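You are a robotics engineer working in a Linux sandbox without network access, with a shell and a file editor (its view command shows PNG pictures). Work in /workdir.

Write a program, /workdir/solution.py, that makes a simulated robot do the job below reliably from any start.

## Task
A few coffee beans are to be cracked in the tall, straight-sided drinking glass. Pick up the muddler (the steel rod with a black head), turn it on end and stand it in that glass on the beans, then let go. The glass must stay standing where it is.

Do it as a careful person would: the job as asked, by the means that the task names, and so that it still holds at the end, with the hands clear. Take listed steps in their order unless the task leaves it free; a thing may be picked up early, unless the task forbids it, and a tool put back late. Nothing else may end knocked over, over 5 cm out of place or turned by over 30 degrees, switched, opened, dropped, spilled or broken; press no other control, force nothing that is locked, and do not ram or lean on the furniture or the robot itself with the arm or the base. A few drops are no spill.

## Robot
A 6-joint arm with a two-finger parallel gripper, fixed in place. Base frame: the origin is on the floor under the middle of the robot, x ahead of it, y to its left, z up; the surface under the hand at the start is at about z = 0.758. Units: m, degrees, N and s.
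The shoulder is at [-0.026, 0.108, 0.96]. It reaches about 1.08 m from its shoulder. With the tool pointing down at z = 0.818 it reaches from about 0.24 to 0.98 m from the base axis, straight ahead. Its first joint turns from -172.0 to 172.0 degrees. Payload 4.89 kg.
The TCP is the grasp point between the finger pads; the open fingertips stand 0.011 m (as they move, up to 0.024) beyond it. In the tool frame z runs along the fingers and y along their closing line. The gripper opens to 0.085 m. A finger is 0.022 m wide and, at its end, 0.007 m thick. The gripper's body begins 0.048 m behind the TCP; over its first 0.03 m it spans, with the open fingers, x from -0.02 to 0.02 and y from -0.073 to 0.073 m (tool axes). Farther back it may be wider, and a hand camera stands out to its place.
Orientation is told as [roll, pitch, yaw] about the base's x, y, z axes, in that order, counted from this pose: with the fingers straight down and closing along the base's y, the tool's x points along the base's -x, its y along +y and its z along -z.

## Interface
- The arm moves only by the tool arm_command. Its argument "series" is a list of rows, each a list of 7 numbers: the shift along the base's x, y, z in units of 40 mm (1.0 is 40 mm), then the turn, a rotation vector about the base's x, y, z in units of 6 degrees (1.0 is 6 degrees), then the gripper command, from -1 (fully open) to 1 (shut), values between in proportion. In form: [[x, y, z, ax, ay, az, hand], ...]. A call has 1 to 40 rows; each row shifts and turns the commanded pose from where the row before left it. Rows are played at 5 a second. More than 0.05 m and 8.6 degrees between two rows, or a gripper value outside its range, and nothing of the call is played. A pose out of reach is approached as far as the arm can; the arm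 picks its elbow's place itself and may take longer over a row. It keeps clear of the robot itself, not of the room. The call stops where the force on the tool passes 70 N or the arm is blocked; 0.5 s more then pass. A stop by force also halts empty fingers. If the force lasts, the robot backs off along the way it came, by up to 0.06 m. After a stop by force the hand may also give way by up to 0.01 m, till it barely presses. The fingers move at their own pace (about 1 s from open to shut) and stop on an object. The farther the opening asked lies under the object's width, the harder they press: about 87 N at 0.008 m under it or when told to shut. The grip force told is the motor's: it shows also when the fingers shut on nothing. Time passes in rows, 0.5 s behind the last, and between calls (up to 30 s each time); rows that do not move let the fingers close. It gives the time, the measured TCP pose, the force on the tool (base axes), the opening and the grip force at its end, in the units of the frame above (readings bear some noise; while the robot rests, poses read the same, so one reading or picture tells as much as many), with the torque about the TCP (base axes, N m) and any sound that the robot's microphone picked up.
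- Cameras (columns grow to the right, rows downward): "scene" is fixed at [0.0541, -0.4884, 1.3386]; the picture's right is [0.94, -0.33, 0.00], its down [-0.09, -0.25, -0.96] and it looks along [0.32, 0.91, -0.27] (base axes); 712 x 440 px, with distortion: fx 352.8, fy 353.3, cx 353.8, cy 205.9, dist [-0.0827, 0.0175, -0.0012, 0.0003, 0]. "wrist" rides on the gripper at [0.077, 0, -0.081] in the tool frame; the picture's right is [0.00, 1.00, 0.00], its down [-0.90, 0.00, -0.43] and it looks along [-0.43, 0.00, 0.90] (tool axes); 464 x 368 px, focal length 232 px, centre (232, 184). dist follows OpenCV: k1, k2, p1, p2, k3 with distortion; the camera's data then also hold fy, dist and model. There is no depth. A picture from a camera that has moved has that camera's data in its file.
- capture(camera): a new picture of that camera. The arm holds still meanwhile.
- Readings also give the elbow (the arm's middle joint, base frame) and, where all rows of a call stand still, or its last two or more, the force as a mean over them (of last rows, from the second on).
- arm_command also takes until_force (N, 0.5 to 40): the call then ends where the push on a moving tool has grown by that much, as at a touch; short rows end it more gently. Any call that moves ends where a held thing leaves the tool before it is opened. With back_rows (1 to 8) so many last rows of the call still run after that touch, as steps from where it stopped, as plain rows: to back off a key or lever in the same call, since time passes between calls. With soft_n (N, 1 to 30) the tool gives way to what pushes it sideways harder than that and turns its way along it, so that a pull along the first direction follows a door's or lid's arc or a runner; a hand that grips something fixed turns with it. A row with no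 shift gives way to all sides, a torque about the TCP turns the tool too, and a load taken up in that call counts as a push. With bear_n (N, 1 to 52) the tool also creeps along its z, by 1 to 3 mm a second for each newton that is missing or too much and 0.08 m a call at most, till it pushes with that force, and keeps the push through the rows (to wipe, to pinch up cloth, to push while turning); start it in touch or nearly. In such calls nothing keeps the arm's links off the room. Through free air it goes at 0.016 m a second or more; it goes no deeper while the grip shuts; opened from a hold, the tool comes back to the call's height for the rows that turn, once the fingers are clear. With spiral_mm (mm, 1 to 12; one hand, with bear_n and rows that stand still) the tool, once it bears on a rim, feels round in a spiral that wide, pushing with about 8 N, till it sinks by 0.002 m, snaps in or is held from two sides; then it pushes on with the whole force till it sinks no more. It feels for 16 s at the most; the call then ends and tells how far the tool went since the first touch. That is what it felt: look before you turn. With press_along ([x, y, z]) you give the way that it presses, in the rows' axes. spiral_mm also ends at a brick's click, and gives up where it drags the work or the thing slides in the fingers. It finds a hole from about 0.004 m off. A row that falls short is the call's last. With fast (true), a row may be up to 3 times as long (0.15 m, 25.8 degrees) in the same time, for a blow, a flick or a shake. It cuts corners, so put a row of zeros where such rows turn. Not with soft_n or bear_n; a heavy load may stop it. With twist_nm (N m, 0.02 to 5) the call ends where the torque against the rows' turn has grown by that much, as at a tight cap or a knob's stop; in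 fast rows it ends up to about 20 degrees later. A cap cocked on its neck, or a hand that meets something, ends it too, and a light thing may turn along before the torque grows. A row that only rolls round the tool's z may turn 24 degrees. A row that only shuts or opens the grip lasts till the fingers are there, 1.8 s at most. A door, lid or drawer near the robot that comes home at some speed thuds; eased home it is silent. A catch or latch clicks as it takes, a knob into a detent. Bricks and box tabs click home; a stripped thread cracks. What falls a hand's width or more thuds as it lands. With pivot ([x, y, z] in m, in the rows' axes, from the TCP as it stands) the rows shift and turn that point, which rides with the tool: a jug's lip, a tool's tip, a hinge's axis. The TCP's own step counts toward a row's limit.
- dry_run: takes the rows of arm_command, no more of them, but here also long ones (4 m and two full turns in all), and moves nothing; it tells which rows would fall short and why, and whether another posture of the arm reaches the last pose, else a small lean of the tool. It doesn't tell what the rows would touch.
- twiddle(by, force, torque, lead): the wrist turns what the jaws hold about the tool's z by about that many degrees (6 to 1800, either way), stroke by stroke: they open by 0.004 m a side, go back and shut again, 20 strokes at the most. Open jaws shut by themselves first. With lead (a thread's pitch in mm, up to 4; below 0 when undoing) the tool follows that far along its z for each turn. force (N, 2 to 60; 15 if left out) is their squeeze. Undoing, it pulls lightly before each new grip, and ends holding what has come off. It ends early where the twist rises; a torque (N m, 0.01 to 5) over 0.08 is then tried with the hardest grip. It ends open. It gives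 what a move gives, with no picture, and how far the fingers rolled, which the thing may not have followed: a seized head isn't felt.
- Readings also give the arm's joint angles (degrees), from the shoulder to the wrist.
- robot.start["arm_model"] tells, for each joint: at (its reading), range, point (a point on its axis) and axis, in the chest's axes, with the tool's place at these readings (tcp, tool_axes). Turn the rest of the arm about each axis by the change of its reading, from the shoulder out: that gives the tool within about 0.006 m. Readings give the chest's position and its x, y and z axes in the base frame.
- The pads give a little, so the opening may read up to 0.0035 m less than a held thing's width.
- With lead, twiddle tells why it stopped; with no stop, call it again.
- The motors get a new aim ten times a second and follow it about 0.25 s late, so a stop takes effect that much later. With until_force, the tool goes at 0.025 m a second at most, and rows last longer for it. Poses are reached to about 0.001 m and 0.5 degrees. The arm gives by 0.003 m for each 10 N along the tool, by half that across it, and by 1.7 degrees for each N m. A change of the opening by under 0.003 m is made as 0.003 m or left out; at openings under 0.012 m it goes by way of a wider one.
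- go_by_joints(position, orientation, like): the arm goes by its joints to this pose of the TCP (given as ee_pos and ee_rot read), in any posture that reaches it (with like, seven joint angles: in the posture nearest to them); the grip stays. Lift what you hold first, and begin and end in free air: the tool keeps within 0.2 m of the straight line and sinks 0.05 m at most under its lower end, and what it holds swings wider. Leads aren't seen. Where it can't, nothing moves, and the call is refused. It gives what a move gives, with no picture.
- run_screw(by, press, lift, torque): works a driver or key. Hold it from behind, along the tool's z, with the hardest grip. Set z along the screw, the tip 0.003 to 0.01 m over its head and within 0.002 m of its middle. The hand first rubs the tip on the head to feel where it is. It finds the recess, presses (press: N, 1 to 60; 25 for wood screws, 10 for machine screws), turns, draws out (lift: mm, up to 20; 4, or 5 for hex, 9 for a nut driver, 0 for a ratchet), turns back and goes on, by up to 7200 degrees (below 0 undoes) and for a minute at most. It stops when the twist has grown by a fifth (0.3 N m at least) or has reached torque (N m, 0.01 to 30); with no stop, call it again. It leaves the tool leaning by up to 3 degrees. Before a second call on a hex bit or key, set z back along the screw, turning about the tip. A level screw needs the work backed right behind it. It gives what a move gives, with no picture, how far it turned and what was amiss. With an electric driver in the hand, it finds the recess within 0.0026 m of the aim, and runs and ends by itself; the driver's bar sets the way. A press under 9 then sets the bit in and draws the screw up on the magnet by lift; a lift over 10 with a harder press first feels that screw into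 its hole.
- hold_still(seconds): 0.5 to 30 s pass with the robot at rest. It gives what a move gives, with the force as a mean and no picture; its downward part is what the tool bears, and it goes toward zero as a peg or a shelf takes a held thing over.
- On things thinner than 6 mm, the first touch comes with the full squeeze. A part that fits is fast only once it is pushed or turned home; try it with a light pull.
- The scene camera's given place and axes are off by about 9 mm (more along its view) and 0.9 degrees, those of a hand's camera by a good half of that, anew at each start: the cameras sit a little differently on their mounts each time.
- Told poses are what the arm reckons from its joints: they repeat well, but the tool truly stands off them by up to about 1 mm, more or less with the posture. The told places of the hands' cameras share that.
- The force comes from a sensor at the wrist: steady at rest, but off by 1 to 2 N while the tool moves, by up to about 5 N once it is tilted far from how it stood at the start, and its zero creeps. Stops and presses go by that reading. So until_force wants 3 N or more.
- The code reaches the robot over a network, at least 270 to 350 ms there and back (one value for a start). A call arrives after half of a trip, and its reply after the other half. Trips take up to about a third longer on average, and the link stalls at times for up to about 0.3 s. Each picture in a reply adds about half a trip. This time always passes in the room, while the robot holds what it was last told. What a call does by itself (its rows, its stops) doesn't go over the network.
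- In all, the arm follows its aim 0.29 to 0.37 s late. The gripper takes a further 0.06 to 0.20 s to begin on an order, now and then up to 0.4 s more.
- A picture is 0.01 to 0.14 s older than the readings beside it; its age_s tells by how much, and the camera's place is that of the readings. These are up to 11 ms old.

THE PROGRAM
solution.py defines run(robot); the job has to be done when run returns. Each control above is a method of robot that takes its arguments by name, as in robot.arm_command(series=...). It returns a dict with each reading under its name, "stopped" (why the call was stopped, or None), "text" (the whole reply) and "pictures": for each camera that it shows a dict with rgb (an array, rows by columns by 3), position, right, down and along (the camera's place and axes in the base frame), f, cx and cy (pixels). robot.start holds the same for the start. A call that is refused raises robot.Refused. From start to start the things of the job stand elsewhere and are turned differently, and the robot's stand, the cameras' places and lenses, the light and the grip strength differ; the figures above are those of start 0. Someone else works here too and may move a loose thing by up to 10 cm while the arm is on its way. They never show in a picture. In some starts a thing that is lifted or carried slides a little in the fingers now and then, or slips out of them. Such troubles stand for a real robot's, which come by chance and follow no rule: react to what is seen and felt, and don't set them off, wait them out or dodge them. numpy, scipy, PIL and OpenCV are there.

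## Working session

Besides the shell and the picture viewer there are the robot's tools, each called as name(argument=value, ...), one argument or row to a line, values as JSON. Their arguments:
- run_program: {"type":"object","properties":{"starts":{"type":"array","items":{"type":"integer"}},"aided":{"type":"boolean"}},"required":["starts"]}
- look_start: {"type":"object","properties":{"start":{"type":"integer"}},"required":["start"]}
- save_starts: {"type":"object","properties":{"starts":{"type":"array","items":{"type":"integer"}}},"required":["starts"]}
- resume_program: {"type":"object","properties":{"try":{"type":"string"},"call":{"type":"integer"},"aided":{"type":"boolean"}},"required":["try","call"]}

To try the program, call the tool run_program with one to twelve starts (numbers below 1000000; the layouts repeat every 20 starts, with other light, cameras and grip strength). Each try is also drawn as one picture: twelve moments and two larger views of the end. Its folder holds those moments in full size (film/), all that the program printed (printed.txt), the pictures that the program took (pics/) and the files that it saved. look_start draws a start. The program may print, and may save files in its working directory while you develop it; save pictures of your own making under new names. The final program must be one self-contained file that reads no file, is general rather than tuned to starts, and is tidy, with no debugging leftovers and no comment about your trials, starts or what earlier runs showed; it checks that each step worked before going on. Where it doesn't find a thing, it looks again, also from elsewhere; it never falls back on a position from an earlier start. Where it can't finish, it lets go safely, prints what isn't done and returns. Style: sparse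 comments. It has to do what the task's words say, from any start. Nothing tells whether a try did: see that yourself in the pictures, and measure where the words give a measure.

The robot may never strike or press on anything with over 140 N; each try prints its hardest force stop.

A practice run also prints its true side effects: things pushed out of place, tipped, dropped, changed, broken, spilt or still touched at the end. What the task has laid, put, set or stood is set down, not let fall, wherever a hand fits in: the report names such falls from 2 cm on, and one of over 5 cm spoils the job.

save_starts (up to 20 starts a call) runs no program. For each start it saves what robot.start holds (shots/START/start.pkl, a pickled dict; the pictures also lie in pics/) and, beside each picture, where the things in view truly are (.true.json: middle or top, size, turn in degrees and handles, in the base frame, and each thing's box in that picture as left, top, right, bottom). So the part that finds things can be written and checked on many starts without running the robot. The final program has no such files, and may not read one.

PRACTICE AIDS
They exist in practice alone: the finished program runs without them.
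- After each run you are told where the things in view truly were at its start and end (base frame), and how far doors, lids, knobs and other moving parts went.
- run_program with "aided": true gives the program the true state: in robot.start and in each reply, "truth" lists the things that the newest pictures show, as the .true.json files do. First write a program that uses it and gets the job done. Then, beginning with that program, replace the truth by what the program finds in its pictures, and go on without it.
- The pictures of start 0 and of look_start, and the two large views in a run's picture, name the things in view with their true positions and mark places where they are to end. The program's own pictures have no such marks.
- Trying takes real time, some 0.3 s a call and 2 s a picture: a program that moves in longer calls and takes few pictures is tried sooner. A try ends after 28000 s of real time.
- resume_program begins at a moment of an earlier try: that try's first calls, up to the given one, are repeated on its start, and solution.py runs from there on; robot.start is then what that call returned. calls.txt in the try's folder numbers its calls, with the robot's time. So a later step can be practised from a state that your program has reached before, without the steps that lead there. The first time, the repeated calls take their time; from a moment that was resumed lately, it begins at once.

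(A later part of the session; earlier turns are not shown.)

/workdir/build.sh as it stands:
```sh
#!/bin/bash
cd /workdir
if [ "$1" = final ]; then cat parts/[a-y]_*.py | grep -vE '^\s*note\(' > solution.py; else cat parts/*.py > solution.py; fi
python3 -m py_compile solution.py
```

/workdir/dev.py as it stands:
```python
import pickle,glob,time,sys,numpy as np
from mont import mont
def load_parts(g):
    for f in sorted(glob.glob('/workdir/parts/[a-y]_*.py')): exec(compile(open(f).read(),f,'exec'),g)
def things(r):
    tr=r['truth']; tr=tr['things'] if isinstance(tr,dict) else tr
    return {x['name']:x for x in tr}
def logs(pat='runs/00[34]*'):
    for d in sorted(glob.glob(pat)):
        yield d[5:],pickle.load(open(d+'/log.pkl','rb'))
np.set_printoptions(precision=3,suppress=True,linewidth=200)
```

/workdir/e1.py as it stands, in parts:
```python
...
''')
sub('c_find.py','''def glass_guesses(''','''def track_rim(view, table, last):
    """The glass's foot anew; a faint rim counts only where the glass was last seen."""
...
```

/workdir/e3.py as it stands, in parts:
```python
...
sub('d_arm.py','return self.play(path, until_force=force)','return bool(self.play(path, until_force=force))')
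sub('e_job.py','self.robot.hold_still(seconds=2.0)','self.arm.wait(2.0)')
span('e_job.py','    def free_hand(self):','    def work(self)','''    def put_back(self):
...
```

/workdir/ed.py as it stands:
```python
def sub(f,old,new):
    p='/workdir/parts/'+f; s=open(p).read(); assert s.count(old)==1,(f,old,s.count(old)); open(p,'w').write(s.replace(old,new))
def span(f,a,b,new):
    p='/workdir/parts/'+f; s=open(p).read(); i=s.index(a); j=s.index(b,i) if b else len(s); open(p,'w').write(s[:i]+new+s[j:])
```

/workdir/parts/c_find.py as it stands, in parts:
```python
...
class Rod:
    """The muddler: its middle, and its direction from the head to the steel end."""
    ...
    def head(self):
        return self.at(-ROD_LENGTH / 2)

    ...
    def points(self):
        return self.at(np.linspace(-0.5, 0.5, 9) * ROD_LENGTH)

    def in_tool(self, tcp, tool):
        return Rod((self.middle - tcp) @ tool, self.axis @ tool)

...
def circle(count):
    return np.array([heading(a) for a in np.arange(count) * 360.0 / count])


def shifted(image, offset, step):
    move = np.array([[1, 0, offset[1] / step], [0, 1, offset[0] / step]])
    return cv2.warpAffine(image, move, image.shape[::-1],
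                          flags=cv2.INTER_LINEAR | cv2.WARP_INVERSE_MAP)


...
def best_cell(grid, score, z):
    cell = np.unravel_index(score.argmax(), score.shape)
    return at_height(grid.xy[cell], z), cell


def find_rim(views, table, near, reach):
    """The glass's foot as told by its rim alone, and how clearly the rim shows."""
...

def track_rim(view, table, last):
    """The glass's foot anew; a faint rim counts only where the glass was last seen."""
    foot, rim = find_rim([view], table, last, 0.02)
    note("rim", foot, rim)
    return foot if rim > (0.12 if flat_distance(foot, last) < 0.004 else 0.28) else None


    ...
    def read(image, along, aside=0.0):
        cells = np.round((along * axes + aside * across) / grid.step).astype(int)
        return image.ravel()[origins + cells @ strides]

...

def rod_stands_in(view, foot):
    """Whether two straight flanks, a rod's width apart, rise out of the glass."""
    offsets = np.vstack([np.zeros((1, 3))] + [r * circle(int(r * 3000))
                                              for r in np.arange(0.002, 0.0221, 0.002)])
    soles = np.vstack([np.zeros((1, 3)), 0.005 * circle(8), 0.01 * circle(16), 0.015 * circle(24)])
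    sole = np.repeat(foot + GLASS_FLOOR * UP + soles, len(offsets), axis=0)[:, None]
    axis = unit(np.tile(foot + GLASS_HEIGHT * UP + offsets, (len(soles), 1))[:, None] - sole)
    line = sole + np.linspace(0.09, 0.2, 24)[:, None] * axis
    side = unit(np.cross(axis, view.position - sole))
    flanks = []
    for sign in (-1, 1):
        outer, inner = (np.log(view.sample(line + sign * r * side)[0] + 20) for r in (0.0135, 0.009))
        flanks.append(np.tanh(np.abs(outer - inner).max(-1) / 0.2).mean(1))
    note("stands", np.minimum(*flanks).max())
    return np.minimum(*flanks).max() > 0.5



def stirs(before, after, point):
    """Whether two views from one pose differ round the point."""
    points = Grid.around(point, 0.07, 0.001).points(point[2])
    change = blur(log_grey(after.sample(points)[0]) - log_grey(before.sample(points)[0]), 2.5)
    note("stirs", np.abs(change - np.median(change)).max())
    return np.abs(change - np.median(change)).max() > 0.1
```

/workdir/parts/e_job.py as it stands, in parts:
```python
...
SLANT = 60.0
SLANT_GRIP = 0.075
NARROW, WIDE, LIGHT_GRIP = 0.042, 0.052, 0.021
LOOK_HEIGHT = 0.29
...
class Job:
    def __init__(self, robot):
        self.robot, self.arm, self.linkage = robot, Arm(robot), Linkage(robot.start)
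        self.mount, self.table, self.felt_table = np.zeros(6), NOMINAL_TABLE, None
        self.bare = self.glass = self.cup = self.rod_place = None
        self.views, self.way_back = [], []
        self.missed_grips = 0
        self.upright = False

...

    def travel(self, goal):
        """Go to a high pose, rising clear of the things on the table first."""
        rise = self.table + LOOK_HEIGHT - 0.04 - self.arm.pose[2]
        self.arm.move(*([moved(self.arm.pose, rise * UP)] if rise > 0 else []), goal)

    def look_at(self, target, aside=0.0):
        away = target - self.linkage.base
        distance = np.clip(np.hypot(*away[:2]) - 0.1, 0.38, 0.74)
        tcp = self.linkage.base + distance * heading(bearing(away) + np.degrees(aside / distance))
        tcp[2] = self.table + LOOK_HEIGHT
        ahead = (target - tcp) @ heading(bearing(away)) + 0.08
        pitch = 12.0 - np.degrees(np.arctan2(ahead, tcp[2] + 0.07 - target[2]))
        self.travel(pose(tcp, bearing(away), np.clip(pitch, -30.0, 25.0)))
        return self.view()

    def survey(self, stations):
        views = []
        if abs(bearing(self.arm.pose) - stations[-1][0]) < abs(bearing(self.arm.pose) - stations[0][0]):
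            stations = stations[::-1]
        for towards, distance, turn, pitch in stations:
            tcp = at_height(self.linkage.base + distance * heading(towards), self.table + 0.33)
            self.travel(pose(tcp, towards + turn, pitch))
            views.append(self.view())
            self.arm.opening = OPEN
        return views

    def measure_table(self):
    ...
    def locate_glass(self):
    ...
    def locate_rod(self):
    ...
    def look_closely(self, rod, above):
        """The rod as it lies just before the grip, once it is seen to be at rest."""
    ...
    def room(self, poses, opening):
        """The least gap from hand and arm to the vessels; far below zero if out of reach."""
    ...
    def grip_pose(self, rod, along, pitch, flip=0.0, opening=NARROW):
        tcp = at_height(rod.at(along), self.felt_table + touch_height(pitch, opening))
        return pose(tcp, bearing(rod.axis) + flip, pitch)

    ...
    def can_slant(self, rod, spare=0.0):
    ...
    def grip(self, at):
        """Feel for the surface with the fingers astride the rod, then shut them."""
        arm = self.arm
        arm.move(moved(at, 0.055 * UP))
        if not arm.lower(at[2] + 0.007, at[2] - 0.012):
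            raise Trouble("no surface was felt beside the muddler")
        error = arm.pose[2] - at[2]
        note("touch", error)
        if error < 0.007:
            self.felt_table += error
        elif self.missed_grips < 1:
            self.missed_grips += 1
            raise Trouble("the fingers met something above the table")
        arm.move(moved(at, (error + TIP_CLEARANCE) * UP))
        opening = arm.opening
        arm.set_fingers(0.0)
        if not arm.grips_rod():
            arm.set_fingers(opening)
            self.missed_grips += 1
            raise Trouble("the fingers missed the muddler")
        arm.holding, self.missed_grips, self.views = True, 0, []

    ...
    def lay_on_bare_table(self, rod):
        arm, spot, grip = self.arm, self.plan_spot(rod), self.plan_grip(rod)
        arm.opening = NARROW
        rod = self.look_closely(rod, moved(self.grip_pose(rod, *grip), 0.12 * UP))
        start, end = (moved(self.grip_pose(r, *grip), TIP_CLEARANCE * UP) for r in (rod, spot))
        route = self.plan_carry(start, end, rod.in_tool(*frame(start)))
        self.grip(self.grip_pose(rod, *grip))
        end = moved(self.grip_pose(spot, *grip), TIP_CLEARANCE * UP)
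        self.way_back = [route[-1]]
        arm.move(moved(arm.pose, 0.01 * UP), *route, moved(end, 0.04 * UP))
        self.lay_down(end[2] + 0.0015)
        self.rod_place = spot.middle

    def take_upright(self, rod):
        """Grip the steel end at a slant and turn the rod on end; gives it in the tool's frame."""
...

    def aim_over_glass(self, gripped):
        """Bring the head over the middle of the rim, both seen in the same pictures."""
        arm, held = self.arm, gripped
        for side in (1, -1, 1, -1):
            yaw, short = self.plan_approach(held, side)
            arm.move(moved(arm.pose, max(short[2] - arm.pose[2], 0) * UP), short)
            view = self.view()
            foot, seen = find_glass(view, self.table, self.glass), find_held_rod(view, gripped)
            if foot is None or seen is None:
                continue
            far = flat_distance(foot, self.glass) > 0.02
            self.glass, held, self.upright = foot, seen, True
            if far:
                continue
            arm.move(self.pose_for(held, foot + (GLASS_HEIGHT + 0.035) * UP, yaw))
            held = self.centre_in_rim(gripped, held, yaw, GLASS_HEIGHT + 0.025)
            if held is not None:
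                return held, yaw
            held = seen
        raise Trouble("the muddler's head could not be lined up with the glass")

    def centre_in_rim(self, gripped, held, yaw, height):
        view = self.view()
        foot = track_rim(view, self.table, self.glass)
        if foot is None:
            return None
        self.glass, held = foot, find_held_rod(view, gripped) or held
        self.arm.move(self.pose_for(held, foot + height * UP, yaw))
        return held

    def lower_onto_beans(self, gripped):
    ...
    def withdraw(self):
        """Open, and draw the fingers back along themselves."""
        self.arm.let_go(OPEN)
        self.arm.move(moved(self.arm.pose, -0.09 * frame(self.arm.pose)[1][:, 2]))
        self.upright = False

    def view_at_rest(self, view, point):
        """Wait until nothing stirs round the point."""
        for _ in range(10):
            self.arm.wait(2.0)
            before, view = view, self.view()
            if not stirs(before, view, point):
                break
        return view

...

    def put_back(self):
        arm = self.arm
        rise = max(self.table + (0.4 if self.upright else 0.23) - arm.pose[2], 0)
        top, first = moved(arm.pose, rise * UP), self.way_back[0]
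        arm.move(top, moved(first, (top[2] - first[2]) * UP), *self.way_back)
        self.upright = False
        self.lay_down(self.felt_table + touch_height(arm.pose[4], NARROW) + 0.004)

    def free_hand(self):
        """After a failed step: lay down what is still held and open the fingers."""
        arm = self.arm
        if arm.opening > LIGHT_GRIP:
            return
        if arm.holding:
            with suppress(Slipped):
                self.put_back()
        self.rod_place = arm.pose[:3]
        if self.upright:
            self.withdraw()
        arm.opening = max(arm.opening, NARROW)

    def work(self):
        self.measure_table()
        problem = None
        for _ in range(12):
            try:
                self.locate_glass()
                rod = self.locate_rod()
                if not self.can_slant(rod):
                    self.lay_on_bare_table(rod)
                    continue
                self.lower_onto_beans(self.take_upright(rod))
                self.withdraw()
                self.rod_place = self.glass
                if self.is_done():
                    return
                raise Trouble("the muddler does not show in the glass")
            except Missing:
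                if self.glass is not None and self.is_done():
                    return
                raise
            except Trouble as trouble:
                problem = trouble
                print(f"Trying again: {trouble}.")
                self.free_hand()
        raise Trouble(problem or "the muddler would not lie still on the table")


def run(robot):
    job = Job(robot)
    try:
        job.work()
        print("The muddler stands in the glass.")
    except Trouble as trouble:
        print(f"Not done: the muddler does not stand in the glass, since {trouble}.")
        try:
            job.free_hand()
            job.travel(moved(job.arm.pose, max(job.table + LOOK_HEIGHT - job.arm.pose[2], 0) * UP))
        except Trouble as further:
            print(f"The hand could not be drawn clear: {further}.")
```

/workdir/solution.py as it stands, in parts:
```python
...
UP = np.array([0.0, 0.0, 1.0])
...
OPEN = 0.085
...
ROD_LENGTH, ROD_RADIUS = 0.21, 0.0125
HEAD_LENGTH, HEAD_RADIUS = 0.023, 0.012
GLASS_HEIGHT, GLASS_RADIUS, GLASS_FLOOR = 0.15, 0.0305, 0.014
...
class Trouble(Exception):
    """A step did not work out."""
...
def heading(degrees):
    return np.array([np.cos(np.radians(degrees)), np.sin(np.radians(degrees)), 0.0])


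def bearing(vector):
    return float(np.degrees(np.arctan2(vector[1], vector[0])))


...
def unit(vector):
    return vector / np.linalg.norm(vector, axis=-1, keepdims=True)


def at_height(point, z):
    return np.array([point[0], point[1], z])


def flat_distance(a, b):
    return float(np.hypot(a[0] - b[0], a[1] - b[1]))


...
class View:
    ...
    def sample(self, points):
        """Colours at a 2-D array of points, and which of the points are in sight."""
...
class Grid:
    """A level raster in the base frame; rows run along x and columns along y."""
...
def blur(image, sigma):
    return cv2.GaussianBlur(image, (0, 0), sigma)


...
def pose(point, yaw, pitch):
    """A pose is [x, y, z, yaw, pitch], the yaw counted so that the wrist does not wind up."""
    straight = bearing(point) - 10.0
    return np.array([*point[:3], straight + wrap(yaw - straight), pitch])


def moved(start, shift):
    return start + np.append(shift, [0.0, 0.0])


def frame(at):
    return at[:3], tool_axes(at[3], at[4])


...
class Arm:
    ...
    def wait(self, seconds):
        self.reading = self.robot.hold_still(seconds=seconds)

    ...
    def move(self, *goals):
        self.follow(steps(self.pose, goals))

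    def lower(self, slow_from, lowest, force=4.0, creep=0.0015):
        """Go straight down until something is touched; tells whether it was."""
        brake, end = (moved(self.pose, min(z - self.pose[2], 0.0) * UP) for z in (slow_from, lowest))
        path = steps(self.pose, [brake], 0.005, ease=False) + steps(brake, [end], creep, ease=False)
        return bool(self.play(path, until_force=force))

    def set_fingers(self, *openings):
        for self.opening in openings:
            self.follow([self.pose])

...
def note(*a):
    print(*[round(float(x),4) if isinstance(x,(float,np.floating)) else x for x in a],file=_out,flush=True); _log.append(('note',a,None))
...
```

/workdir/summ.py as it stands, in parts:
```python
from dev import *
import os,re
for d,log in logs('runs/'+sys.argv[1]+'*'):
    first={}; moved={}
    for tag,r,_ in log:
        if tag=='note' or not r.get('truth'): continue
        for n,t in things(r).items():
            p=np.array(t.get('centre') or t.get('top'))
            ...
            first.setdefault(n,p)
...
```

```bash
cd /workdir && python3 summ.py 012 | cut -c1-260; for s in 403 409; do echo == $s; sed -n '/INJECT/,$p' runs/012_start$s/trace.txt | grep -E '^(cap|rod |cup|grip|carry|INJ)' | cut -c1-110 | head -32; done; cat mont.py; python3 - <<'EOF'
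from dev import *
import cv2
ims=[]
for s,tags in (('406',('confirm_rod','is_done')),('408',('confirm_rod','is_done')),('409',('confirm_rod','look_closely','is_done'))):
    for d,log in logs('runs/012_start'+s):
        i=[k for k,(t,a,_) in enumerate(log) if t=='note' and a[0]=='INJECT'][0]
        for tg in tags:
            c=[r for t,r,_ in log[i:] if t==tg]
            ims+= [x['pictures']['wrist']['rgb'] for x in c[:2 if (tg=='confirm_rod' and s!='409') else 1]]
ims=[np.asarray(i,np.uint8) for i in ims]
cv2.imwrite('v/inj.png',np.vstack([np.hstack(ims[k:k+3]) for k in (0,3,6)])[...,::-1])
EOF
```

```text
012_start400  0.2/0/0.69 0.1/0/0.64 -0.4/2/0.56 fl ['0.0019'] st ['0.8828'] {'heard'} Trying again: the muddler slipped out of the fingers. OK 
012_start401  0.2/-5/0.74 -0.9/1/0.7 0.2/-5/0.76 fl ['0.0088'] st ['0.9609'] {'heard'} Trying again: the muddler slipped out of the fingers. OK 
012_start402  0.2/0/0.67 0.5/-1/0.65 0.1/0/0.65 fl ['0.0041'] st ['0.7149'] {'heard'} Trying again: the muddler slipped out of the fingers. OK 
012_start403 {'clear plastic cup': ('confirm_rod', [0.038, 0.009, -0.013])} 0.1/-3/0.69 -0.5/-2/0.63 -0.8/1/0.46 fl ['0.0025'] st ['0.7914']  Trying again: the muddler slipped out of the fingers. OK 
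012_start404  0.8/-3/0.78 0.6/-2/0.74 0.5/-2/0.72 fl ['0.0059'] st ['0.8129']  Trying again: the muddler slipped out of the fingers. OK 
012_start405  -2.1/2/0.79 -0.2/-4/0.77 -0.9/-2/0.8 fl ['0.0073'] st ['0.9419']  Trying again: the muddler slipped out of the fingers. OK 
012_start406   fl [] st ['0.7253']  Trying again: the muddler slipped out of the fingers. Trying again: there is no room to grip the muddler. Trying again: there is no room to grip the muddler. Trying again: there is no room to grip the muddler. Trying again: 
012_start407 {'serving glass': ('view_at_rest', [-0.003, -0.001, 0.0]), 'tall glass': ('view_at_rest', [-0.003, -0.001, 0.0])} 0.6/-4/0.91 0/-1/0.87 -0.1/-1/0.89 fl ['0.0058'] st ['0.9272'] {'heard'} Trying again: the muddler slipped out of the fingers. OK 
012_start408   fl [] st ['0.6534'] {'heard'} Trying again: the muddler slipped out of the fingers. OK 
012_start409 {'serving glass': ('confirm_glass', [0.004, -0.003, 0.0]), 'tall glass': ('confirm_glass', [0.004, -0.003, 0.0])} 0.5/-1/0.75 0.3/-1/0.82 -0.2/1/0.64 fl ['0.0031'] st ['0.9592'] {'heard'} Trying again: the muddler slipped out of the fingers. Tryin
012_start410  0.3/0/0.79 -0.4/-2/0.8 fl [] st ['0.9127'] {'heard'} Trying again: the muddler slipped out of the fingers. OK 
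012_start411  -0.9/-5/0.73 -1/-4/0.7 fl [] st ['0.8217'] {'heard'} Trying again: the muddler slipped out of the fingers. OK 
== 403
INJECT ('lay_on_bare_table', 11)
cap confirm_glass ([0.765, 0.331, 0.77], -46.0, 89) ([0.492, 0.33, 0.769], 124.0, None)
cap confirm_rod ([0.765, 0.331, 0.77], -46.0, 89) ([0.492, 0.33, 0.769], 124.0, None)
rod 0.9358 [0.763  0.3279 0.7688]
cup [0.9713 0.1227 0.7563] 0.2801
grip [(0.18228724119108014, -0.058, -8.0, 0.0), (0.16528724119108013, -0.035, -8.0, 0.0), (0.15160251818934428
cap look_closely ([0.765, 0.331, 0.77], -46.0, 89) ([0.492, 0.33, 0.769], 124.0, None)
rod 0.9398 [0.7608 0.3233 0.7688]
carry 0.125 [-0.1039 -0.06    0.      0.      0.    ]
cap confirm_glass ([0.487, 0.167, 0.768], -109.0, 90) ([0.492, 0.33, 0.769], 124.0, None)
cap confirm_rod ([0.487, 0.167, 0.768], -109.0, 90) ([0.492, 0.33, 0.769], 124.0, None)
rod 0.9453 [0.4872 0.1671 0.7688]
cup [ 0.7121 -0.0393  0.7563] 0.2921
cap look_closely ([0.487, 0.167, 0.768], -109.0, 90) ([0.492, 0.33, 0.769], 124.0, None)
rod 0.9447 [0.486  0.1649 0.7688]
cap aim_over_glass ([0.383, 0.33, 1.06], 25.0, 0) ([0.492, 0.33, 0.769], 124.0, None)
cap centre_in_rim ([0.49, 0.331, 1.042], 25.0, 0) ([0.492, 0.33, 0.769], 124.0, None)
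cap centre_in_rim ([0.49, 0.329, 0.974], 25.0, 1) ([0.492, 0.33, 0.769], 124.0, None)
cap is_done ([0.5, 0.34, 0.875], 21.0, 10) ([0.492, 0.33, 0.769], 124.0, None)
cap view_at_rest ([0.499, 0.339, 0.875], 26.0, 12) ([0.492, 0.33, 0.769], 124.0, None)
cap view_at_rest ([0.499, 0.338, 0.875], 33.0, 12) ([0.492, 0.33, 0.769], 124.0, None)
cap view_at_rest ([0.499, 0.338, 0.875], 33.0, 12) ([0.492, 0.33, 0.769], 124.0, None)
== 409
INJECT ('aim_over_glass', 40)
cap confirm_glass ([0.882, 0.281, 0.775], 107.0, 90) ([0.847, 0.177, 0.776], -16.0, None)
cap confirm_rod ([0.882, 0.281, 0.775], 107.0, 90) ([0.847, 0.177, 0.776], -16.0, None)
rod 0.9306 [0.8811 0.2796 0.7733]
cup [0.8415 0.4199 0.7608] 0.4748
grip [(0.0972555390207002, 0.025, -8.0, 0.0), (0.07634141362756788, -0.01, -8.0, 0.0), (0.06347453303517492, 0
cap look_closely ([0.882, 0.281, 0.775], 107.0, 90) ([0.847, 0.177, 0.776], -16.0, None)
rod 0.6403 [0.9249 0.4792 0.7733]
rod 0.6985 [0.9209 0.292  0.7983]
cap confirm_glass ([0.882, 0.281, 0.775], 107.0, 90) ([0.847, 0.177, 0.776], -16.0, None)
cap confirm_rod ([0.882, 0.281, 0.775], 107.0, 90) ([0.847, 0.177, 0.776], -16.0, None)
rod 0.9304 [0.8782 0.2805 0.7733]
cup [0.843  0.4196 0.7608] 0.6239
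grip [(0.09706825197864113, 0.025, -8.0, 0.0), (0.07136637859496917, -0.01, -8.0, 0.0), (0.06328907193816449, 
cap look_closely ([0.882, 0.281, 0.775], 107.0, 90) ([0.847, 0.177, 0.776], -16.0, None)
rod 0.6487 [0.8889 0.2833 0.7733]
rod 0.6652 [0.9204 0.2916 0.7983]
cap confirm_glass ([0.882, 0.281, 0.775], 107.0, 90) ([0.847, 0.177, 0.776], -16.0, None)
cap confirm_rod ([0.882, 0.281, 0.775], 107.0, 90) ([0.847, 0.177, 0.776], -16.0, None)
rod 0.9206 [0.8777 0.2802 0.7733]
cup [0.8435 0.4195 0.7608] 0.648
grip [(0.09694516558262221, 0.025, -8.0, 0.0), (0.0666713700607645, -0.01, -8.0, 0.0), (0.06311775881031452, 0
cap look_closely ([0.882, 0.281, 0.775], 107.0, 90) ([0.847, 0.177, 0.776], -16.0, None)
rod 0.9552 [0.8782 0.2801 0.7733]
carry 0.2 [0. 0. 0. 0. 0.]
cap confirm_glass ([0.41, 0.401, 0.775], -122.0, 90) ([0.847, 0.177, 0.776], -16.0, None)
cap confirm_rod ([0.41, 0.401, 0.775], -122.0, 90) ([0.847, 0.177, 0.776], -16.0, None)
rod 0.9419 [0.4102 0.406  0.7733]
cup [0.1998 0.611  0.7608] 0.3193
cap look_closely ([0.41, 0.401, 0.775], -122.0, 90) ([0.847, 0.177, 0.776], -16.0, None)
rod 0.963 [0.4053 0.4047 0.7733]
cap look_closely ([0.41, 0.401, 0.775], -122.0, 90) ([0.847, 0.177, 0.776], -16.0, None)
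import sys,glob,numpy as np,cv2
def mont(ims,cols,out,scale=1):
    h=max(i.shape[0] for i in ims);w=max(i.shape[1] for i in ims)
    rows=(len(ims)+cols-1)//cols
    M=np.zeros((rows*h,cols*w,3),np.uint8)
    for k,i in enumerate(ims):
        if i.ndim==2:i=np.dstack([i]*3)
        M[k//cols*h:k//cols*h+i.shape[0],k%cols*w:k%cols*w+i.shape[1]]=i
    if scale!=1:M=cv2.resize(M,None,fx=scale,fy=scale,interpolation=cv2.INTER_AREA if scale<1 else cv2.INTER_CUBIC)
    cv2.imwrite(out,M[...,::-1])
if __name__=='__main__':
    mont([cv2.imread(f)[...,::-1] for f in sys.argv[4:]],int(sys.argv[2]),sys.argv[1],float(sys.argv[3]))
```

View /workdir/v/inj.png

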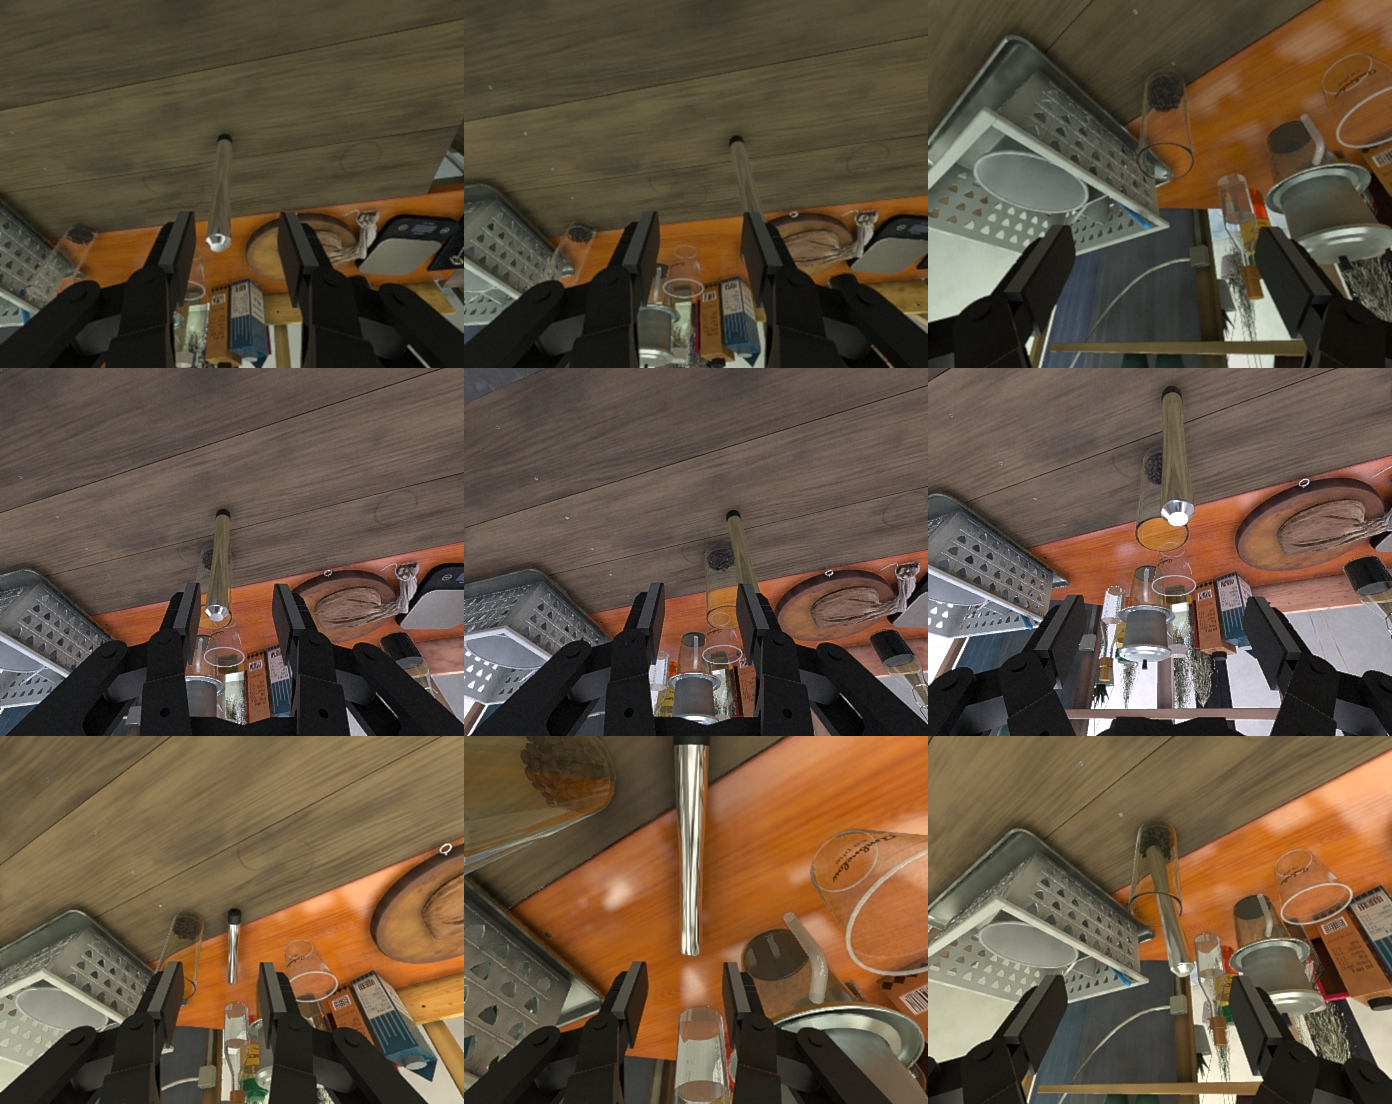

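```bash
cd /workdir && sed -n '/INJECT/,$p' runs/012_start406/trace.txt | grep -E '^(rod )' | head -8; cat > e4.py <<'EOF'
from ed import *
span('c_find.py','def rod_stands_in(','def stirs(','''def spot_map(view, points, step, sign):
    """How well a bright (sign 1) or dark (-1) spot of the rod's width shows at each point."""
    colours, seen = view.sample(points)
    pale = sign * blur(np.log(colours.min(-1) + 15), 0.003 / step)
    around = np.sort([shifted(pale, 0.019 * spoke, step) for spoke in circle(12)], axis=0)
    return np.tanh((pale - around[-4]) / 0.5) * seen


def find_standing_rod(views, table, near):
    """The rod on its head on the table: its bright end cap straight above a dark head."""
    grid = Grid.around(near, 0.22, 0.001)
    scores = []
    for view in views:
        heads = grid.points(table + HEAD_LENGTH / 2)
        heads += HEAD_RADIUS * unit((view.position - heads) * [1, 1, 0] + 1e-9)
        scores.append(spot_map(view, heads, grid.step, -1))
        scores.append(spot_map(view, grid.points(table + ROD_LENGTH - 0.002), grid.step, 1))
    score = blur(np.sort(scores, axis=0)[1:-1].mean(0), 1.5)
    score[np.linalg.norm(grid.xy - near[:2], axis=-1) > 0.19] = -1
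    foot, cell = best_cell(grid, score, table)
    note("standing", foot, score[cell], np.array(scores)[:, cell[0], cell[1]])
    return Rod(foot + ROD_LENGTH / 2 * UP, UP) if score[cell] > 0.55 else None


def rod_stands_in(views, foot):
    """Whether the rod's end cap shows at one place over the glass in all the views."""
    grid = Grid.around(foot, 0.075, 0.001)
    over = np.linalg.norm(grid.xy - foot[:2], axis=-1) < 0.048
    tops = foot[2] + GLASS_FLOOR + ROD_LENGTH + np.arange(-0.012, 0.025, 0.004)
    caps = np.array([[spot_map(view, grid.points(z), grid.step, 1)[over] for z in tops]
                     for view in views])
    note("stands", caps.min(0).max())
    return caps.min(0).max() > 0.4


''')
span('e_job.py','    def look_at(self','    def survey(','''    def look_at(self, target, aside=0.0, short=0.1, height=LOOK_HEIGHT):
        away = target - self.linkage.base
        distance = np.clip(np.hypot(*away[:2]) - short, 0.38, 0.74)
        tcp = self.linkage.base + distance * heading(bearing(away) + np.degrees(aside / distance))
        tcp[2] = self.table + height
        ahead = (target - tcp) @ heading(bearing(away)) + 0.08
        pitch = 12.0 - np.degrees(np.arctan2(ahead, tcp[2] + 0.07 - target[2]))
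        self.travel(pose(tcp, bearing(away), np.clip(pitch, -30.0, 25.0)))
        return self.view()

    def look_down_on(self, place, short=0.01):
        """Three steep views of something upright, with the fingers out of the way."""
        self.rise()
        self.arm.opening = OPEN
        target = at_height(place, self.table + GLASS_HEIGHT)
        return [self.look_at(target, aside, short, 0.35) for aside in (-0.06, 0.06, 0.0)]

''')
span('e_job.py','    def travel(self','    def look_at(','''    def rise(self, height=LOOK_HEIGHT - 0.02):
        missing = self.table + height - self.arm.pose[2]
        if missing > 0.002:
            self.arm.move(moved(self.arm.pose, missing * UP))

    def travel(self, goal):
        """Go to a high pose, rising clear of the things on the table first."""
        self.rise()
        self.arm.move(goal)

''')
span('e_job.py','    def view_at_rest(','    def put_back','''    def await_rest(self, view):
        """Wait until nothing stirs in the mouth of the glass."""
        for _ in range(10):
            self.arm.wait(2.0)
            before, view = view, self.view()
            if not stirs(before, view, self.glass + GLASS_HEIGHT * UP):
                return

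    def is_done(self):
        for short in (0.01, -0.07):
            views = self.look_down_on(self.glass, short)
            foot = track_rim(views, self.table, self.glass)
            if foot is not None and rod_stands_in(views, foot):
                self.await_rest(views[-1])
                return True
        return False

''')
sub('e_job.py','track_rim(view, self','track_rim([view], self')
sub('c_find.py','def track_rim(view, table','def track_rim(views, table')
sub('c_find.py','find_rim([view], table, last','find_rim(views, table, last')
sub('e_job.py','''        rise = max(self.table + (0.4 if self.upright else 0.23) - arm.pose[2], 0)
        top, first = moved(arm.pose, rise * UP), self.way_back[0]
        arm.move(top, moved(first, (top[2] - first[2]) * UP), *self.way_back)
''','''        self.rise(0.4 if self.upright else 0.23)
        first = self.way_back[0]
        arm.move(moved(first, (arm.pose[2] - first[2]) * UP), *self.way_back)
''')
sub('e_job.py','job.travel(moved(job.arm.pose, max(job.table + LOOK_HEIGHT - job.arm.pose[2], 0) * UP))','job.rise()')
sub('e_job.py','''        rod = self.look_closely(rod, moved(self.grip_pose(rod, *grip), 0.12 * UP))
''','''        flip = grip[-1]
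        above = moved(self.grip_pose(rod, 0.058 if flip else -0.058, -8.0, flip), 0.12 * UP)
        if self.room([above], NARROW) < 0.02:
            above = moved(above, 0.07 * UP)
        rod = self.look_closely(rod, above)
''')
sub('e_job.py','arm.move(moved(at, 0.055 * UP))','arm.move(moved(at, (arm.pose[2] - at[2]) * UP), moved(at, 0.055 * UP))')
sub('e_job.py','''        opening = arm.opening
        arm.set_fingers(0.0)
''','''        self.shut_fingers()

    def shut_fingers(self):
        arm, opening = self.arm, self.arm.opening
        arm.set_fingers(0.0)
''')
sub('e_job.py','''    def aim_over_glass(self''','''    def take_standing(self, rod):
        """Grip a rod that has landed on its head; gives it in the tool's frame."""
        arm, towards = self.arm, bearing(rod.middle - self.linkage.base)
        rod = Rod(at_height(rod.middle, self.felt_table + ROD_LENGTH / 2), UP)
        at = pose(rod.at(SLANT_GRIP), towards, SLANT - 90.0)
        self.travel(moved(at, 0.09 * UP))
        if arm.lower(at[2], at[2]):
            raise Trouble("the fingers met the muddler's end")
        self.shut_fingers()
        arm.move(moved(at, 0.01 * UP))
        return rod.in_tool(*frame(at))

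    def aim_over_glass(self''')
span('e_job.py','    def work(self):','def run(robot)','''    def take_rod(self):
        """The rod held upright, in the tool's frame; None if it had to be laid elsewhere first."""
        if self.lost_at is not None:
            views = self.look_down_on(self.lost_at, short=0.07)
            rod = find_standing_rod(views, self.table, self.lost_at)
            if rod is not None:
                return self.take_standing(rod)
        rod = self.locate_rod()
        self.lost_at = None
        if self.can_slant(rod):
            return self.take_upright(rod)
        self.lay_on_bare_table(rod)
        return None

    def attempt(self):
        self.locate_glass()
        if self.lost_at is not None and flat_distance(self.lost_at, self.glass) < 0.06:
            if self.is_done():
                return True
        gripped = self.take_rod()
        if gripped is None:
            return False
        self.lower_onto_beans(gripped)
        self.withdraw()
        self.rod_place = self.lost_at = self.glass
        if not self.is_done():
            raise Trouble("the muddler does not show in the glass")
        return True

    def work(self):
        self.measure_table()
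        problems = []
        for _ in range(12):
            try:
                if self.attempt():
                    return
            except Missing:
                raise
            except Trouble as trouble:
                problems.append(str(trouble))
                if problems.count(str(trouble)) > 4:
                    raise
                print(f"Trying again: {trouble}.")
                self.free_hand()
        raise Trouble(problems[-1] if problems else "the muddler would not lie still on the table")


''')
sub('e_job.py','''        self.rod_place = arm.pose[:3]
        if self.upright:''','''        self.rod_place = arm.pose[:3]
        if arm.pose[2] > self.table + GLASS_HEIGHT:
            self.lost_at = self.rod_place
        if self.upright:''')
sub('e_job.py','self.cup = self.rod_place = None','self.cup = self.rod_place = self.lost_at = None')
EOF
python3 e4.py; python3 - <<'EOF'
s=open('/workdir/inject.py').read()
s+='''
_lg=Job.locate_glass
def _lg2(s):
    first=s.glass is None; _lg(s)
    if first: note('EMPTY',s.is_done()); find_standing_rod(s.look_down_on(s.glass,0.07),s.table,s.glass)
Job.locate_glass=_lg2
'''
open('/workdir/inject2.py','w').write(s)
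EOF
./build.sh && cat inject2.py >> solution.py
```

```text
rod 0.3817 [0.5852 0.4979 0.7794]
rod 0.392 [0.6954 0.4884 0.8044]
rod 0.3548 [0.5863 0.4866 0.7794]
rod 0.3794 [0.5623 0.4563 0.8044]
rod 0.6789 [1.1042 0.2791 0.7794]
rod 0.7815 [1.1449 0.4596 0.8044]
rod 0.6293 [0.9808 0.4976 0.7794]
rod 0.5823 [0.9311 0.4593 0.8044]
```

run_program(
  starts=[406,408,409,410,413,414,416,417,418,426],
  aided=true,
)

```text
start 406: the program ran to its end; ended at 198 s after 96 calls; force stops 0; side effects: none; picture: runs/013_start406/film.png
truly, at the start (base frame, m): steel muddler middle [0.76, 0.432, 0.78], turned -69.0 degrees; serving glass top [0.859, 0.104, 0.782], turned 56.0 degrees; clear plastic cup middle [0.805, 0.355, 0.817], turned -26.0 degrees; cloth bag middle [0.576, 0.586, 0.798]; drawstring middle [0.476, 0.585, 0.775]; round wooden board middle [0.626, 0.561, 0.78], turned -46.0 degrees
truly, at the end (base frame, m): steel muddler middle [0.855, 0.115, 0.887], turned 121.0 degrees; serving glass top [0.859, 0.105, 0.782], turned 56.0 degrees; tall glass middle [0.859, 0.105, 0.843], turned 56.0 degrees; filter lid middle [0.926, 0.341, 0.989], turned -46.0 degrees; coffee drip filter middle [0.926, 0.341, 0.933], turned -46.0 degrees; cork stopper middle [1.069, 0.289, 0.994], turned -46.0 degrees; blue-handled spoon middle [1.04, 0.039, 0.855], turned 134.0 degrees; filter plate middle [0.926, 0.341, 0.89], turned -46.0 degrees; long steel spoon middle [1.05, -0.002, 0.836], turned -46.0 degrees; grey plastic tub middle [0.983, -0.084, 0.828], turned -46.0 degrees; clear plastic cup middle [0.805, 0.355, 0.817], turned -26.0 degrees; measuring jug middle [0.908, 0.333, 0.826], turned -156.0 degrees; green plastic spoon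 middle [1.058, 0.061, 0.845], turned 133.0 degrees; corked glass bottle middle [1.069, 0.289, 0.875], turned -46.0 degrees; dish rack middle [1.058, -0.103, 0.84], turned -46.0 degrees; syrup cap middle [0.992, 0.455, 0.947], turned -40.0 degrees
truly, parts that move: tare button slides from 0 (shut) to 1 (open) mm: -0 at the start, -0 to -0 on the way, -0 at the end
Trying again: the muddler slipped out of the fingers.
The muddler stands in the glass.

start 408: the program ran to its end; ended at 244 s after 113 calls; force stops 0; side effects: none; picture: runs/013_start408/film.png
truly, at the start (base frame, m): steel muddler middle [0.729, 0.512, 0.77], turned -63.0 degrees; serving glass top [0.599, 0.303, 0.771], turned 56.0 degrees; tall glass middle [0.599, 0.303, 0.832], turned 56.0 degrees; clear plastic cup middle [0.783, 0.44, 0.807], turned -20.0 degrees; cloth bag middle [0.529, 0.644, 0.788]; round wooden board middle [0.581, 0.625, 0.77], turned -40.0 degrees
truly, at the end (base frame, m): steel muddler middle [0.603, 0.289, 0.877], turned 81.0 degrees; serving glass top [0.599, 0.3, 0.771], turned 56.0 degrees; tall glass middle [0.599, 0.3, 0.832], turned 56.0 degrees; filter lid middle [0.904, 0.44, 0.979], turned -40.0 degrees; clear plastic cup middle [0.783, 0.44, 0.807], turned -20.0 degrees; coffee drip filter middle [0.904, 0.44, 0.923], turned -40.0 degrees; filter plate middle [0.904, 0.44, 0.879], turned -40.0 degrees; measuring jug middle [0.887, 0.43, 0.816], turned -150.0 degrees
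truly, parts that move: tare button slides from 0 (shut) to 1 (open) mm: -0 at the start, -0 to -0 on the way, -0 at the end
Trying again: the muddler slipped out of the fingers.
The muddler stands in the glass.

start 409: the program ran to its end; ended at 239 s after 126 calls; force stops 0; side effects: none; picture: runs/013_start409/film.png
truly, at the start (base frame, m): steel muddler middle [0.793, 0.493, 0.775], turned -66.0 degrees; serving glass top [0.843, 0.18, 0.776], turned -14.0 degrees; drawstring middle [0.5, 0.629, 0.77]; cloth bag middle [0.6, 0.636, 0.793]; tare button middle [0.454, 0.724, 0.779], slid to -0.0 (shut 0.0, open 0.001); round wooden board middle [0.651, 0.614, 0.775], turned -43.0 degrees; milk frother middle [0.346, 0.821, 0.785], turned -21.0 degrees; kitchen scale middle [0.496, 0.805, 0.774], turned -59.0 degrees
truly, at the end (base frame, m): steel muddler middle [0.88, 0.298, 0.775], turned 120.0 degrees; serving glass top [0.843, 0.18, 0.776], turned -14.0 degrees; tall glass middle [0.843, 0.18, 0.837], turned -14.0 degrees; filter lid middle [0.964, 0.412, 0.984], turned -43.0 degrees; coffee drip filter middle [0.964, 0.412, 0.928], turned -43.0 degrees; filter plate middle [0.964, 0.412, 0.884], turned -43.0 degrees; clear plastic cup middle [0.843, 0.419, 0.812], turned -23.0 degrees; measuring jug middle [0.947, 0.404, 0.821], turned -153.0 degrees; cork stopper middle [1.111, 0.369, 0.988], turned -43.0 degrees; syrup cap middle [1.024, 0.53, 0.941], turned -37.0 degrees; blue-handled spoon middle [1.096, 0.118, 0.85], turned 137.0 degrees; corked glass bottle middle [1.111, 0.369, 0.87], turned -43.0 degrees; long steel spoon middle [1.109, 0.078, 0.83], turned -43.0 degrees; carton cap middle [0.956, 0.614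, 0.957], turned -25.0 degrees; plastic tumbler middle [1.091, 0.517, 1.13], turned -43.0 degrees; plastic tumbler middle [1.018, 0.585, 1.13], turned -43.0 degrees
truly, parts that move: tare button slides from 0 (shut) to 1 (open) mm: -0 at the start, -0 to -0 on the way, -0 at the end
Trying again: the muddler slipped out of the fingers.
Trying again: the fingers missed the muddler.
Trying again: the fingers missed the muddler.
Trying again: the fingers missed the muddler.
Trying again: the fingers missed the muddler.
Not done: the muddler does not stand in the glass, since the fingers missed the muddler.

start 410: the program ran to its end; ended at 154 s after 76 calls; force stops 0; side effects: none; picture: runs/013_start410/film.png
truly, at the start (base frame, m): steel muddler middle [0.749, 0.556, 0.78], turned -66.0 degrees; serving glass top [0.788, 0.313, 0.781], turned -107.0 degrees; tall glass middle [0.788, 0.313, 0.842], turned -107.0 degrees
truly, at the end (base frame, m): steel muddler middle [0.788, 0.303, 0.886], turned -135.0 degrees; serving glass top [0.79, 0.313, 0.781], turned -108.0 degrees; filter lid middle [0.919, 0.474, 0.989], turned -43.0 degrees; tall glass middle [0.79, 0.313, 0.842], turned -108.0 degrees; coffee drip filter middle [0.919, 0.474, 0.933], turned -43.0 degrees; filter plate middle [0.919, 0.474, 0.889], turned -43.0 degrees; clear plastic cup middle [0.798, 0.481, 0.817], turned -23.0 degrees; cork stopper middle [1.065, 0.429, 0.993], turned -43.0 degrees; measuring jug middle [0.901, 0.465, 0.826], turned -153.0 degrees; blue-handled spoon middle [1.049, 0.178, 0.855], turned 137.0 degrees; syrup cap middle [0.979, 0.592, 0.946], turned -37.0 degrees; plastic tumbler middle [1.046, 0.578, 1.135], turned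 -43.0 degrees; plastic tumbler middle [1.122, 0.506, 1.135], turned -43.0 degrees; corked glass bottle middle [1.065, 0.429, 0.875], turned -43.0 degrees; carton cap middle [0.912, 0.675, 0.962], turned -25.0 degrees; long steel spoon middle [1.062, 0.138, 0.835], turned -43.0 degrees
Trying again: the muddler slipped out of the fingers.
The muddler stands in the glass.

start 413: the program ran to its end; ended at 267 s after 125 calls; force stops 0; side effects: none; picture: runs/013_start413/film.png
truly, at the start (base frame, m): steel muddler middle [0.717, 0.566, 0.777], turned -62.0 degrees; serving glass top [0.656, 0.242, 0.778], turned -73.0 degrees; tall glass middle [0.656, 0.242, 0.839], turned -73.0 degrees; cloth bag middle [0.515, 0.696, 0.795]; drawstring middle [0.415, 0.682, 0.772]; clear plastic cup middle [0.771, 0.495, 0.813], turned -19.0 degrees; round wooden board middle [0.567, 0.677, 0.777], turned -39.0 degrees
truly, at the end (base frame, m): steel muddler middle [0.644, 0.241, 0.884], turned 108.0 degrees; serving glass top [0.655, 0.242, 0.778], turned -73.0 degrees; tall glass middle [0.655, 0.242, 0.839], turned -73.0 degrees; filter lid middle [0.892, 0.496, 0.986], turned -39.0 degrees; coffee drip filter middle [0.892, 0.496, 0.929], turned -39.0 degrees; clear plastic cup middle [0.771, 0.495, 0.813], turned -19.0 degrees; filter plate middle [0.892, 0.496, 0.886], turned -39.0 degrees
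truly, parts that move: wire clasp turns from 0 (shut) to 100 (open) degrees: -0 at the start, -0 to -0 on the way, -0 at the end; swing stopper turns from 0 (shut) to 110 (open) degrees: 0 at the start, 0 to 0 on the way, 0 at the end
Trying again: the muddler slipped out of the fingers.
Trying again: the fingers missed the muddler.
The muddler stands in the glass.

start 414: the program ran to its end; ended at 185 s after 93 calls; force stops 0; side effects: none; picture: runs/013_start414/film.png
truly, at the start (base frame, m): steel muddler middle [0.776, 0.508, 0.771], turned -65.0 degrees; serving glass top [0.593, 0.256, 0.772], turned 118.0 degrees; tall glass middle [0.593, 0.256, 0.833], turned 118.0 degrees
truly, at the end (base frame, m): steel muddler middle [0.604, 0.266, 0.88], turned -109.0 degrees; serving glass top [0.593, 0.256, 0.772], turned 117.0 degrees; tall glass middle [0.593, 0.256, 0.833], turned 117.0 degrees; filter lid middle [0.948, 0.43, 0.98], turned -42.0 degrees; clear plastic cup middle [0.827, 0.434, 0.808], turned -22.0 degrees
Trying again: the muddler slipped out of the fingers.
The muddler stands in the glass.

start 416: the program ran to its end; ended at 181 s after 94 calls; force stops 0; side effects: none; picture: runs/013_start416/film.png
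truly, at the start (base frame, m): steel muddler middle [0.744, 0.584, 0.782], turned -65.0 degrees; serving glass top [0.772, 0.174, 0.784], turned 97.0 degrees
truly, at the end (base frame, m): steel muddler middle [0.759, 0.17, 0.889], turned -160.0 degrees; serving glass top [0.771, 0.174, 0.784], turned 97.0 degrees; tall glass middle [0.771, 0.174, 0.845], turned 97.0 degrees; blue-handled spoon middle [1.056, 0.215, 0.857], turned 138.0 degrees; filter lid middle [0.917, 0.507, 0.991], turned -42.0 degrees; grey plastic tub middle [1.009, 0.088, 0.831], turned -42.0 degrees; long steel spoon middle [1.069, 0.176, 0.838], turned -42.0 degrees; coffee drip filter middle [0.917, 0.507, 0.935], turned -42.0 degrees; filter plate middle [0.917, 0.507, 0.892], turned -42.0 degrees; dish rack middle [1.085, 0.075, 0.842], turned -42.0 degrees; green plastic spoon middle [1.072, 0.239, 0.847], turned 138.0 degrees
Trying again: the muddler slipped out of the fingers.
The muddler stands in the glass.

start 417: the program ran to its end; ended at 187 s after 95 calls; force stops 0; side effects: none; picture: runs/013_start417/film.png
truly, at the start (base frame, m): steel muddler middle [0.815, 0.368, 0.772], turned -74.0 degrees; serving glass top [0.793, -0.028, 0.773], turned -5.0 degrees; drawstring middle [0.544, 0.544, 0.767]; cloth bag middle [0.644, 0.537, 0.79]; round wooden board middle [0.692, 0.507, 0.772], turned -51.0 degrees; tare button middle [0.511, 0.645, 0.776], slid to -0.0 (shut 0.0, open 0.001); kitchen scale middle [0.565, 0.719, 0.771], turned -67.0 degrees; milk frother middle [0.419, 0.756, 0.782], turned -29.0 degrees; clear plastic cup middle [0.853, 0.287, 0.809], turned -31.0 degrees; swing stopper middle [0.748, 0.756, 0.969], turned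 to 0.0 degrees (shut 0.0, open 110.0)
truly, at the end (base frame, m): steel muddler middle [0.804, -0.024, 0.88], turned -82.0 degrees; serving glass top [0.793, -0.028, 0.773], turned -5.0 degrees; tall glass middle [0.793, -0.028, 0.834], turned -5.0 degrees; filter lid middle [0.973, 0.264, 0.981], turned -51.0 degrees; blue-handled spoon middle [1.062, -0.047, 0.847], turned 129.0 degrees; grey plastic tub middle [0.995, -0.165, 0.82], turned -51.0 degrees; coffee drip filter middle [0.973, 0.264, 0.925], turned -51.0 degrees; long steel spoon middle [1.069, -0.088, 0.827], turned -51.0 degrees; filter plate middle [0.973, 0.264, 0.881], turned -51.0 degrees; dish rack middle [1.068, -0.19, 0.832], turned -51.0 degrees; clear plastic cup middle [0.853, 0.287, 0.809], turned -31.0 degrees
truly, parts that move: tare button slides from 0 (shut) to 1 (open) mm: -0 at the start, -0 to -0 on the way, -0 at the end; swing stopper turns from 0 (shut) to 110 (open) degrees: 0 at the start, 0 to 0 on the way, 0 at the end
Trying again: the muddler slipped out of the fingers.
The muddler stands in the glass.

start 418: the program ran to its end; ended at 181 s after 87 calls; force stops 0; side effects: none; picture: runs/013_start418/film.png
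truly, at the start (base frame, m): steel muddler middle [0.781, 0.497, 0.764], turned -70.0 degrees; serving glass top [0.687, 0.32, 0.766], turned 128.0 degrees; tall glass middle [0.687, 0.32, 0.827], turned 128.0 degrees
truly, at the end (base frame, m): steel muddler middle [0.699, 0.325, 0.872], turned -133.0 degrees; serving glass top [0.688, 0.32, 0.766], turned 128.0 degrees; tall glass middle [0.688, 0.32, 0.827], turned 128.0 degrees; filter lid middle [0.945, 0.404, 0.974], turned -47.0 degrees; coffee drip filter middle [0.945, 0.404, 0.917], turned -47.0 degrees; clear plastic cup middle [0.825, 0.419, 0.801], turned -27.0 degrees; filter plate middle [0.945, 0.404, 0.874], turned -47.0 degrees; measuring jug middle [0.927, 0.396, 0.811], turned -157.0 degrees; syrup cap middle [1.013, 0.517, 0.931], turned -41.0 degrees; carton cap middle [0.951, 0.605, 0.946], turned -29.0 degrees; carton cap middle [0.893, 0.644, 0.931], turned -27.0 degrees; cork stopper middle [1.088, 0.35, 0.978], turned -47.0 degrees
Trying again: the muddler slipped out of the fingers.
The muddler stands in the glass.

start 426: the program ran to its end; ended at 196 s after 94 calls; force stops 0; side effects: none; picture: runs/013_start426/film.png
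truly, at the start (base frame, m): steel muddler middle [0.76, 0.432, 0.78], turned -69.0 degrees; serving glass top [0.859, 0.104, 0.782], turned 56.0 degrees
truly, at the end (base frame, m): steel muddler middle [0.848, 0.103, 0.887], turned 132.0 degrees; serving glass top [0.859, 0.104, 0.782], turned 56.0 degrees; tall glass middle [0.859, 0.104, 0.843], turned 56.0 degrees; filter lid middle [0.926, 0.341, 0.989], turned -47.0 degrees; coffee drip filter middle [0.926, 0.341, 0.933], turned -47.0 degrees; cork stopper middle [1.069, 0.288, 0.994], turned -47.0 degrees; blue-handled spoon middle [1.04, 0.039, 0.855], turned 133.0 degrees; filter plate middle [0.926, 0.341, 0.89], turned -47.0 degrees; long steel spoon middle [1.05, -0.002, 0.836], turned -47.0 degrees; grey plastic tub middle [0.983, -0.085, 0.828], turned -47.0 degrees; clear plastic cup middle [0.805, 0.354, 0.817], turned -27.0 degrees; measuring jug middle [0.908, 0.333, 0.826], turned -157.0 degrees; green plastic spoon middle [1.058, 0.061, 0.845], turned 133.0 degrees; plastic tumbler middle [1.131, 0.361, 1.135], turned -47.0 degrees; plastic tumbler middle [1.059, 0.438, 1.135], turned -47.0 degrees; corked glass bottle middle [1.069, 0.288, 0.875], turned -47.0 degrees
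truly, parts that move: tare button slides from 0 (shut) to 1 (open) mm: -0 at the start, -0 to -0 on the way, -0 at the end
Trying again: the muddler slipped out of the fingers.
The muddler stands in the glass.
```

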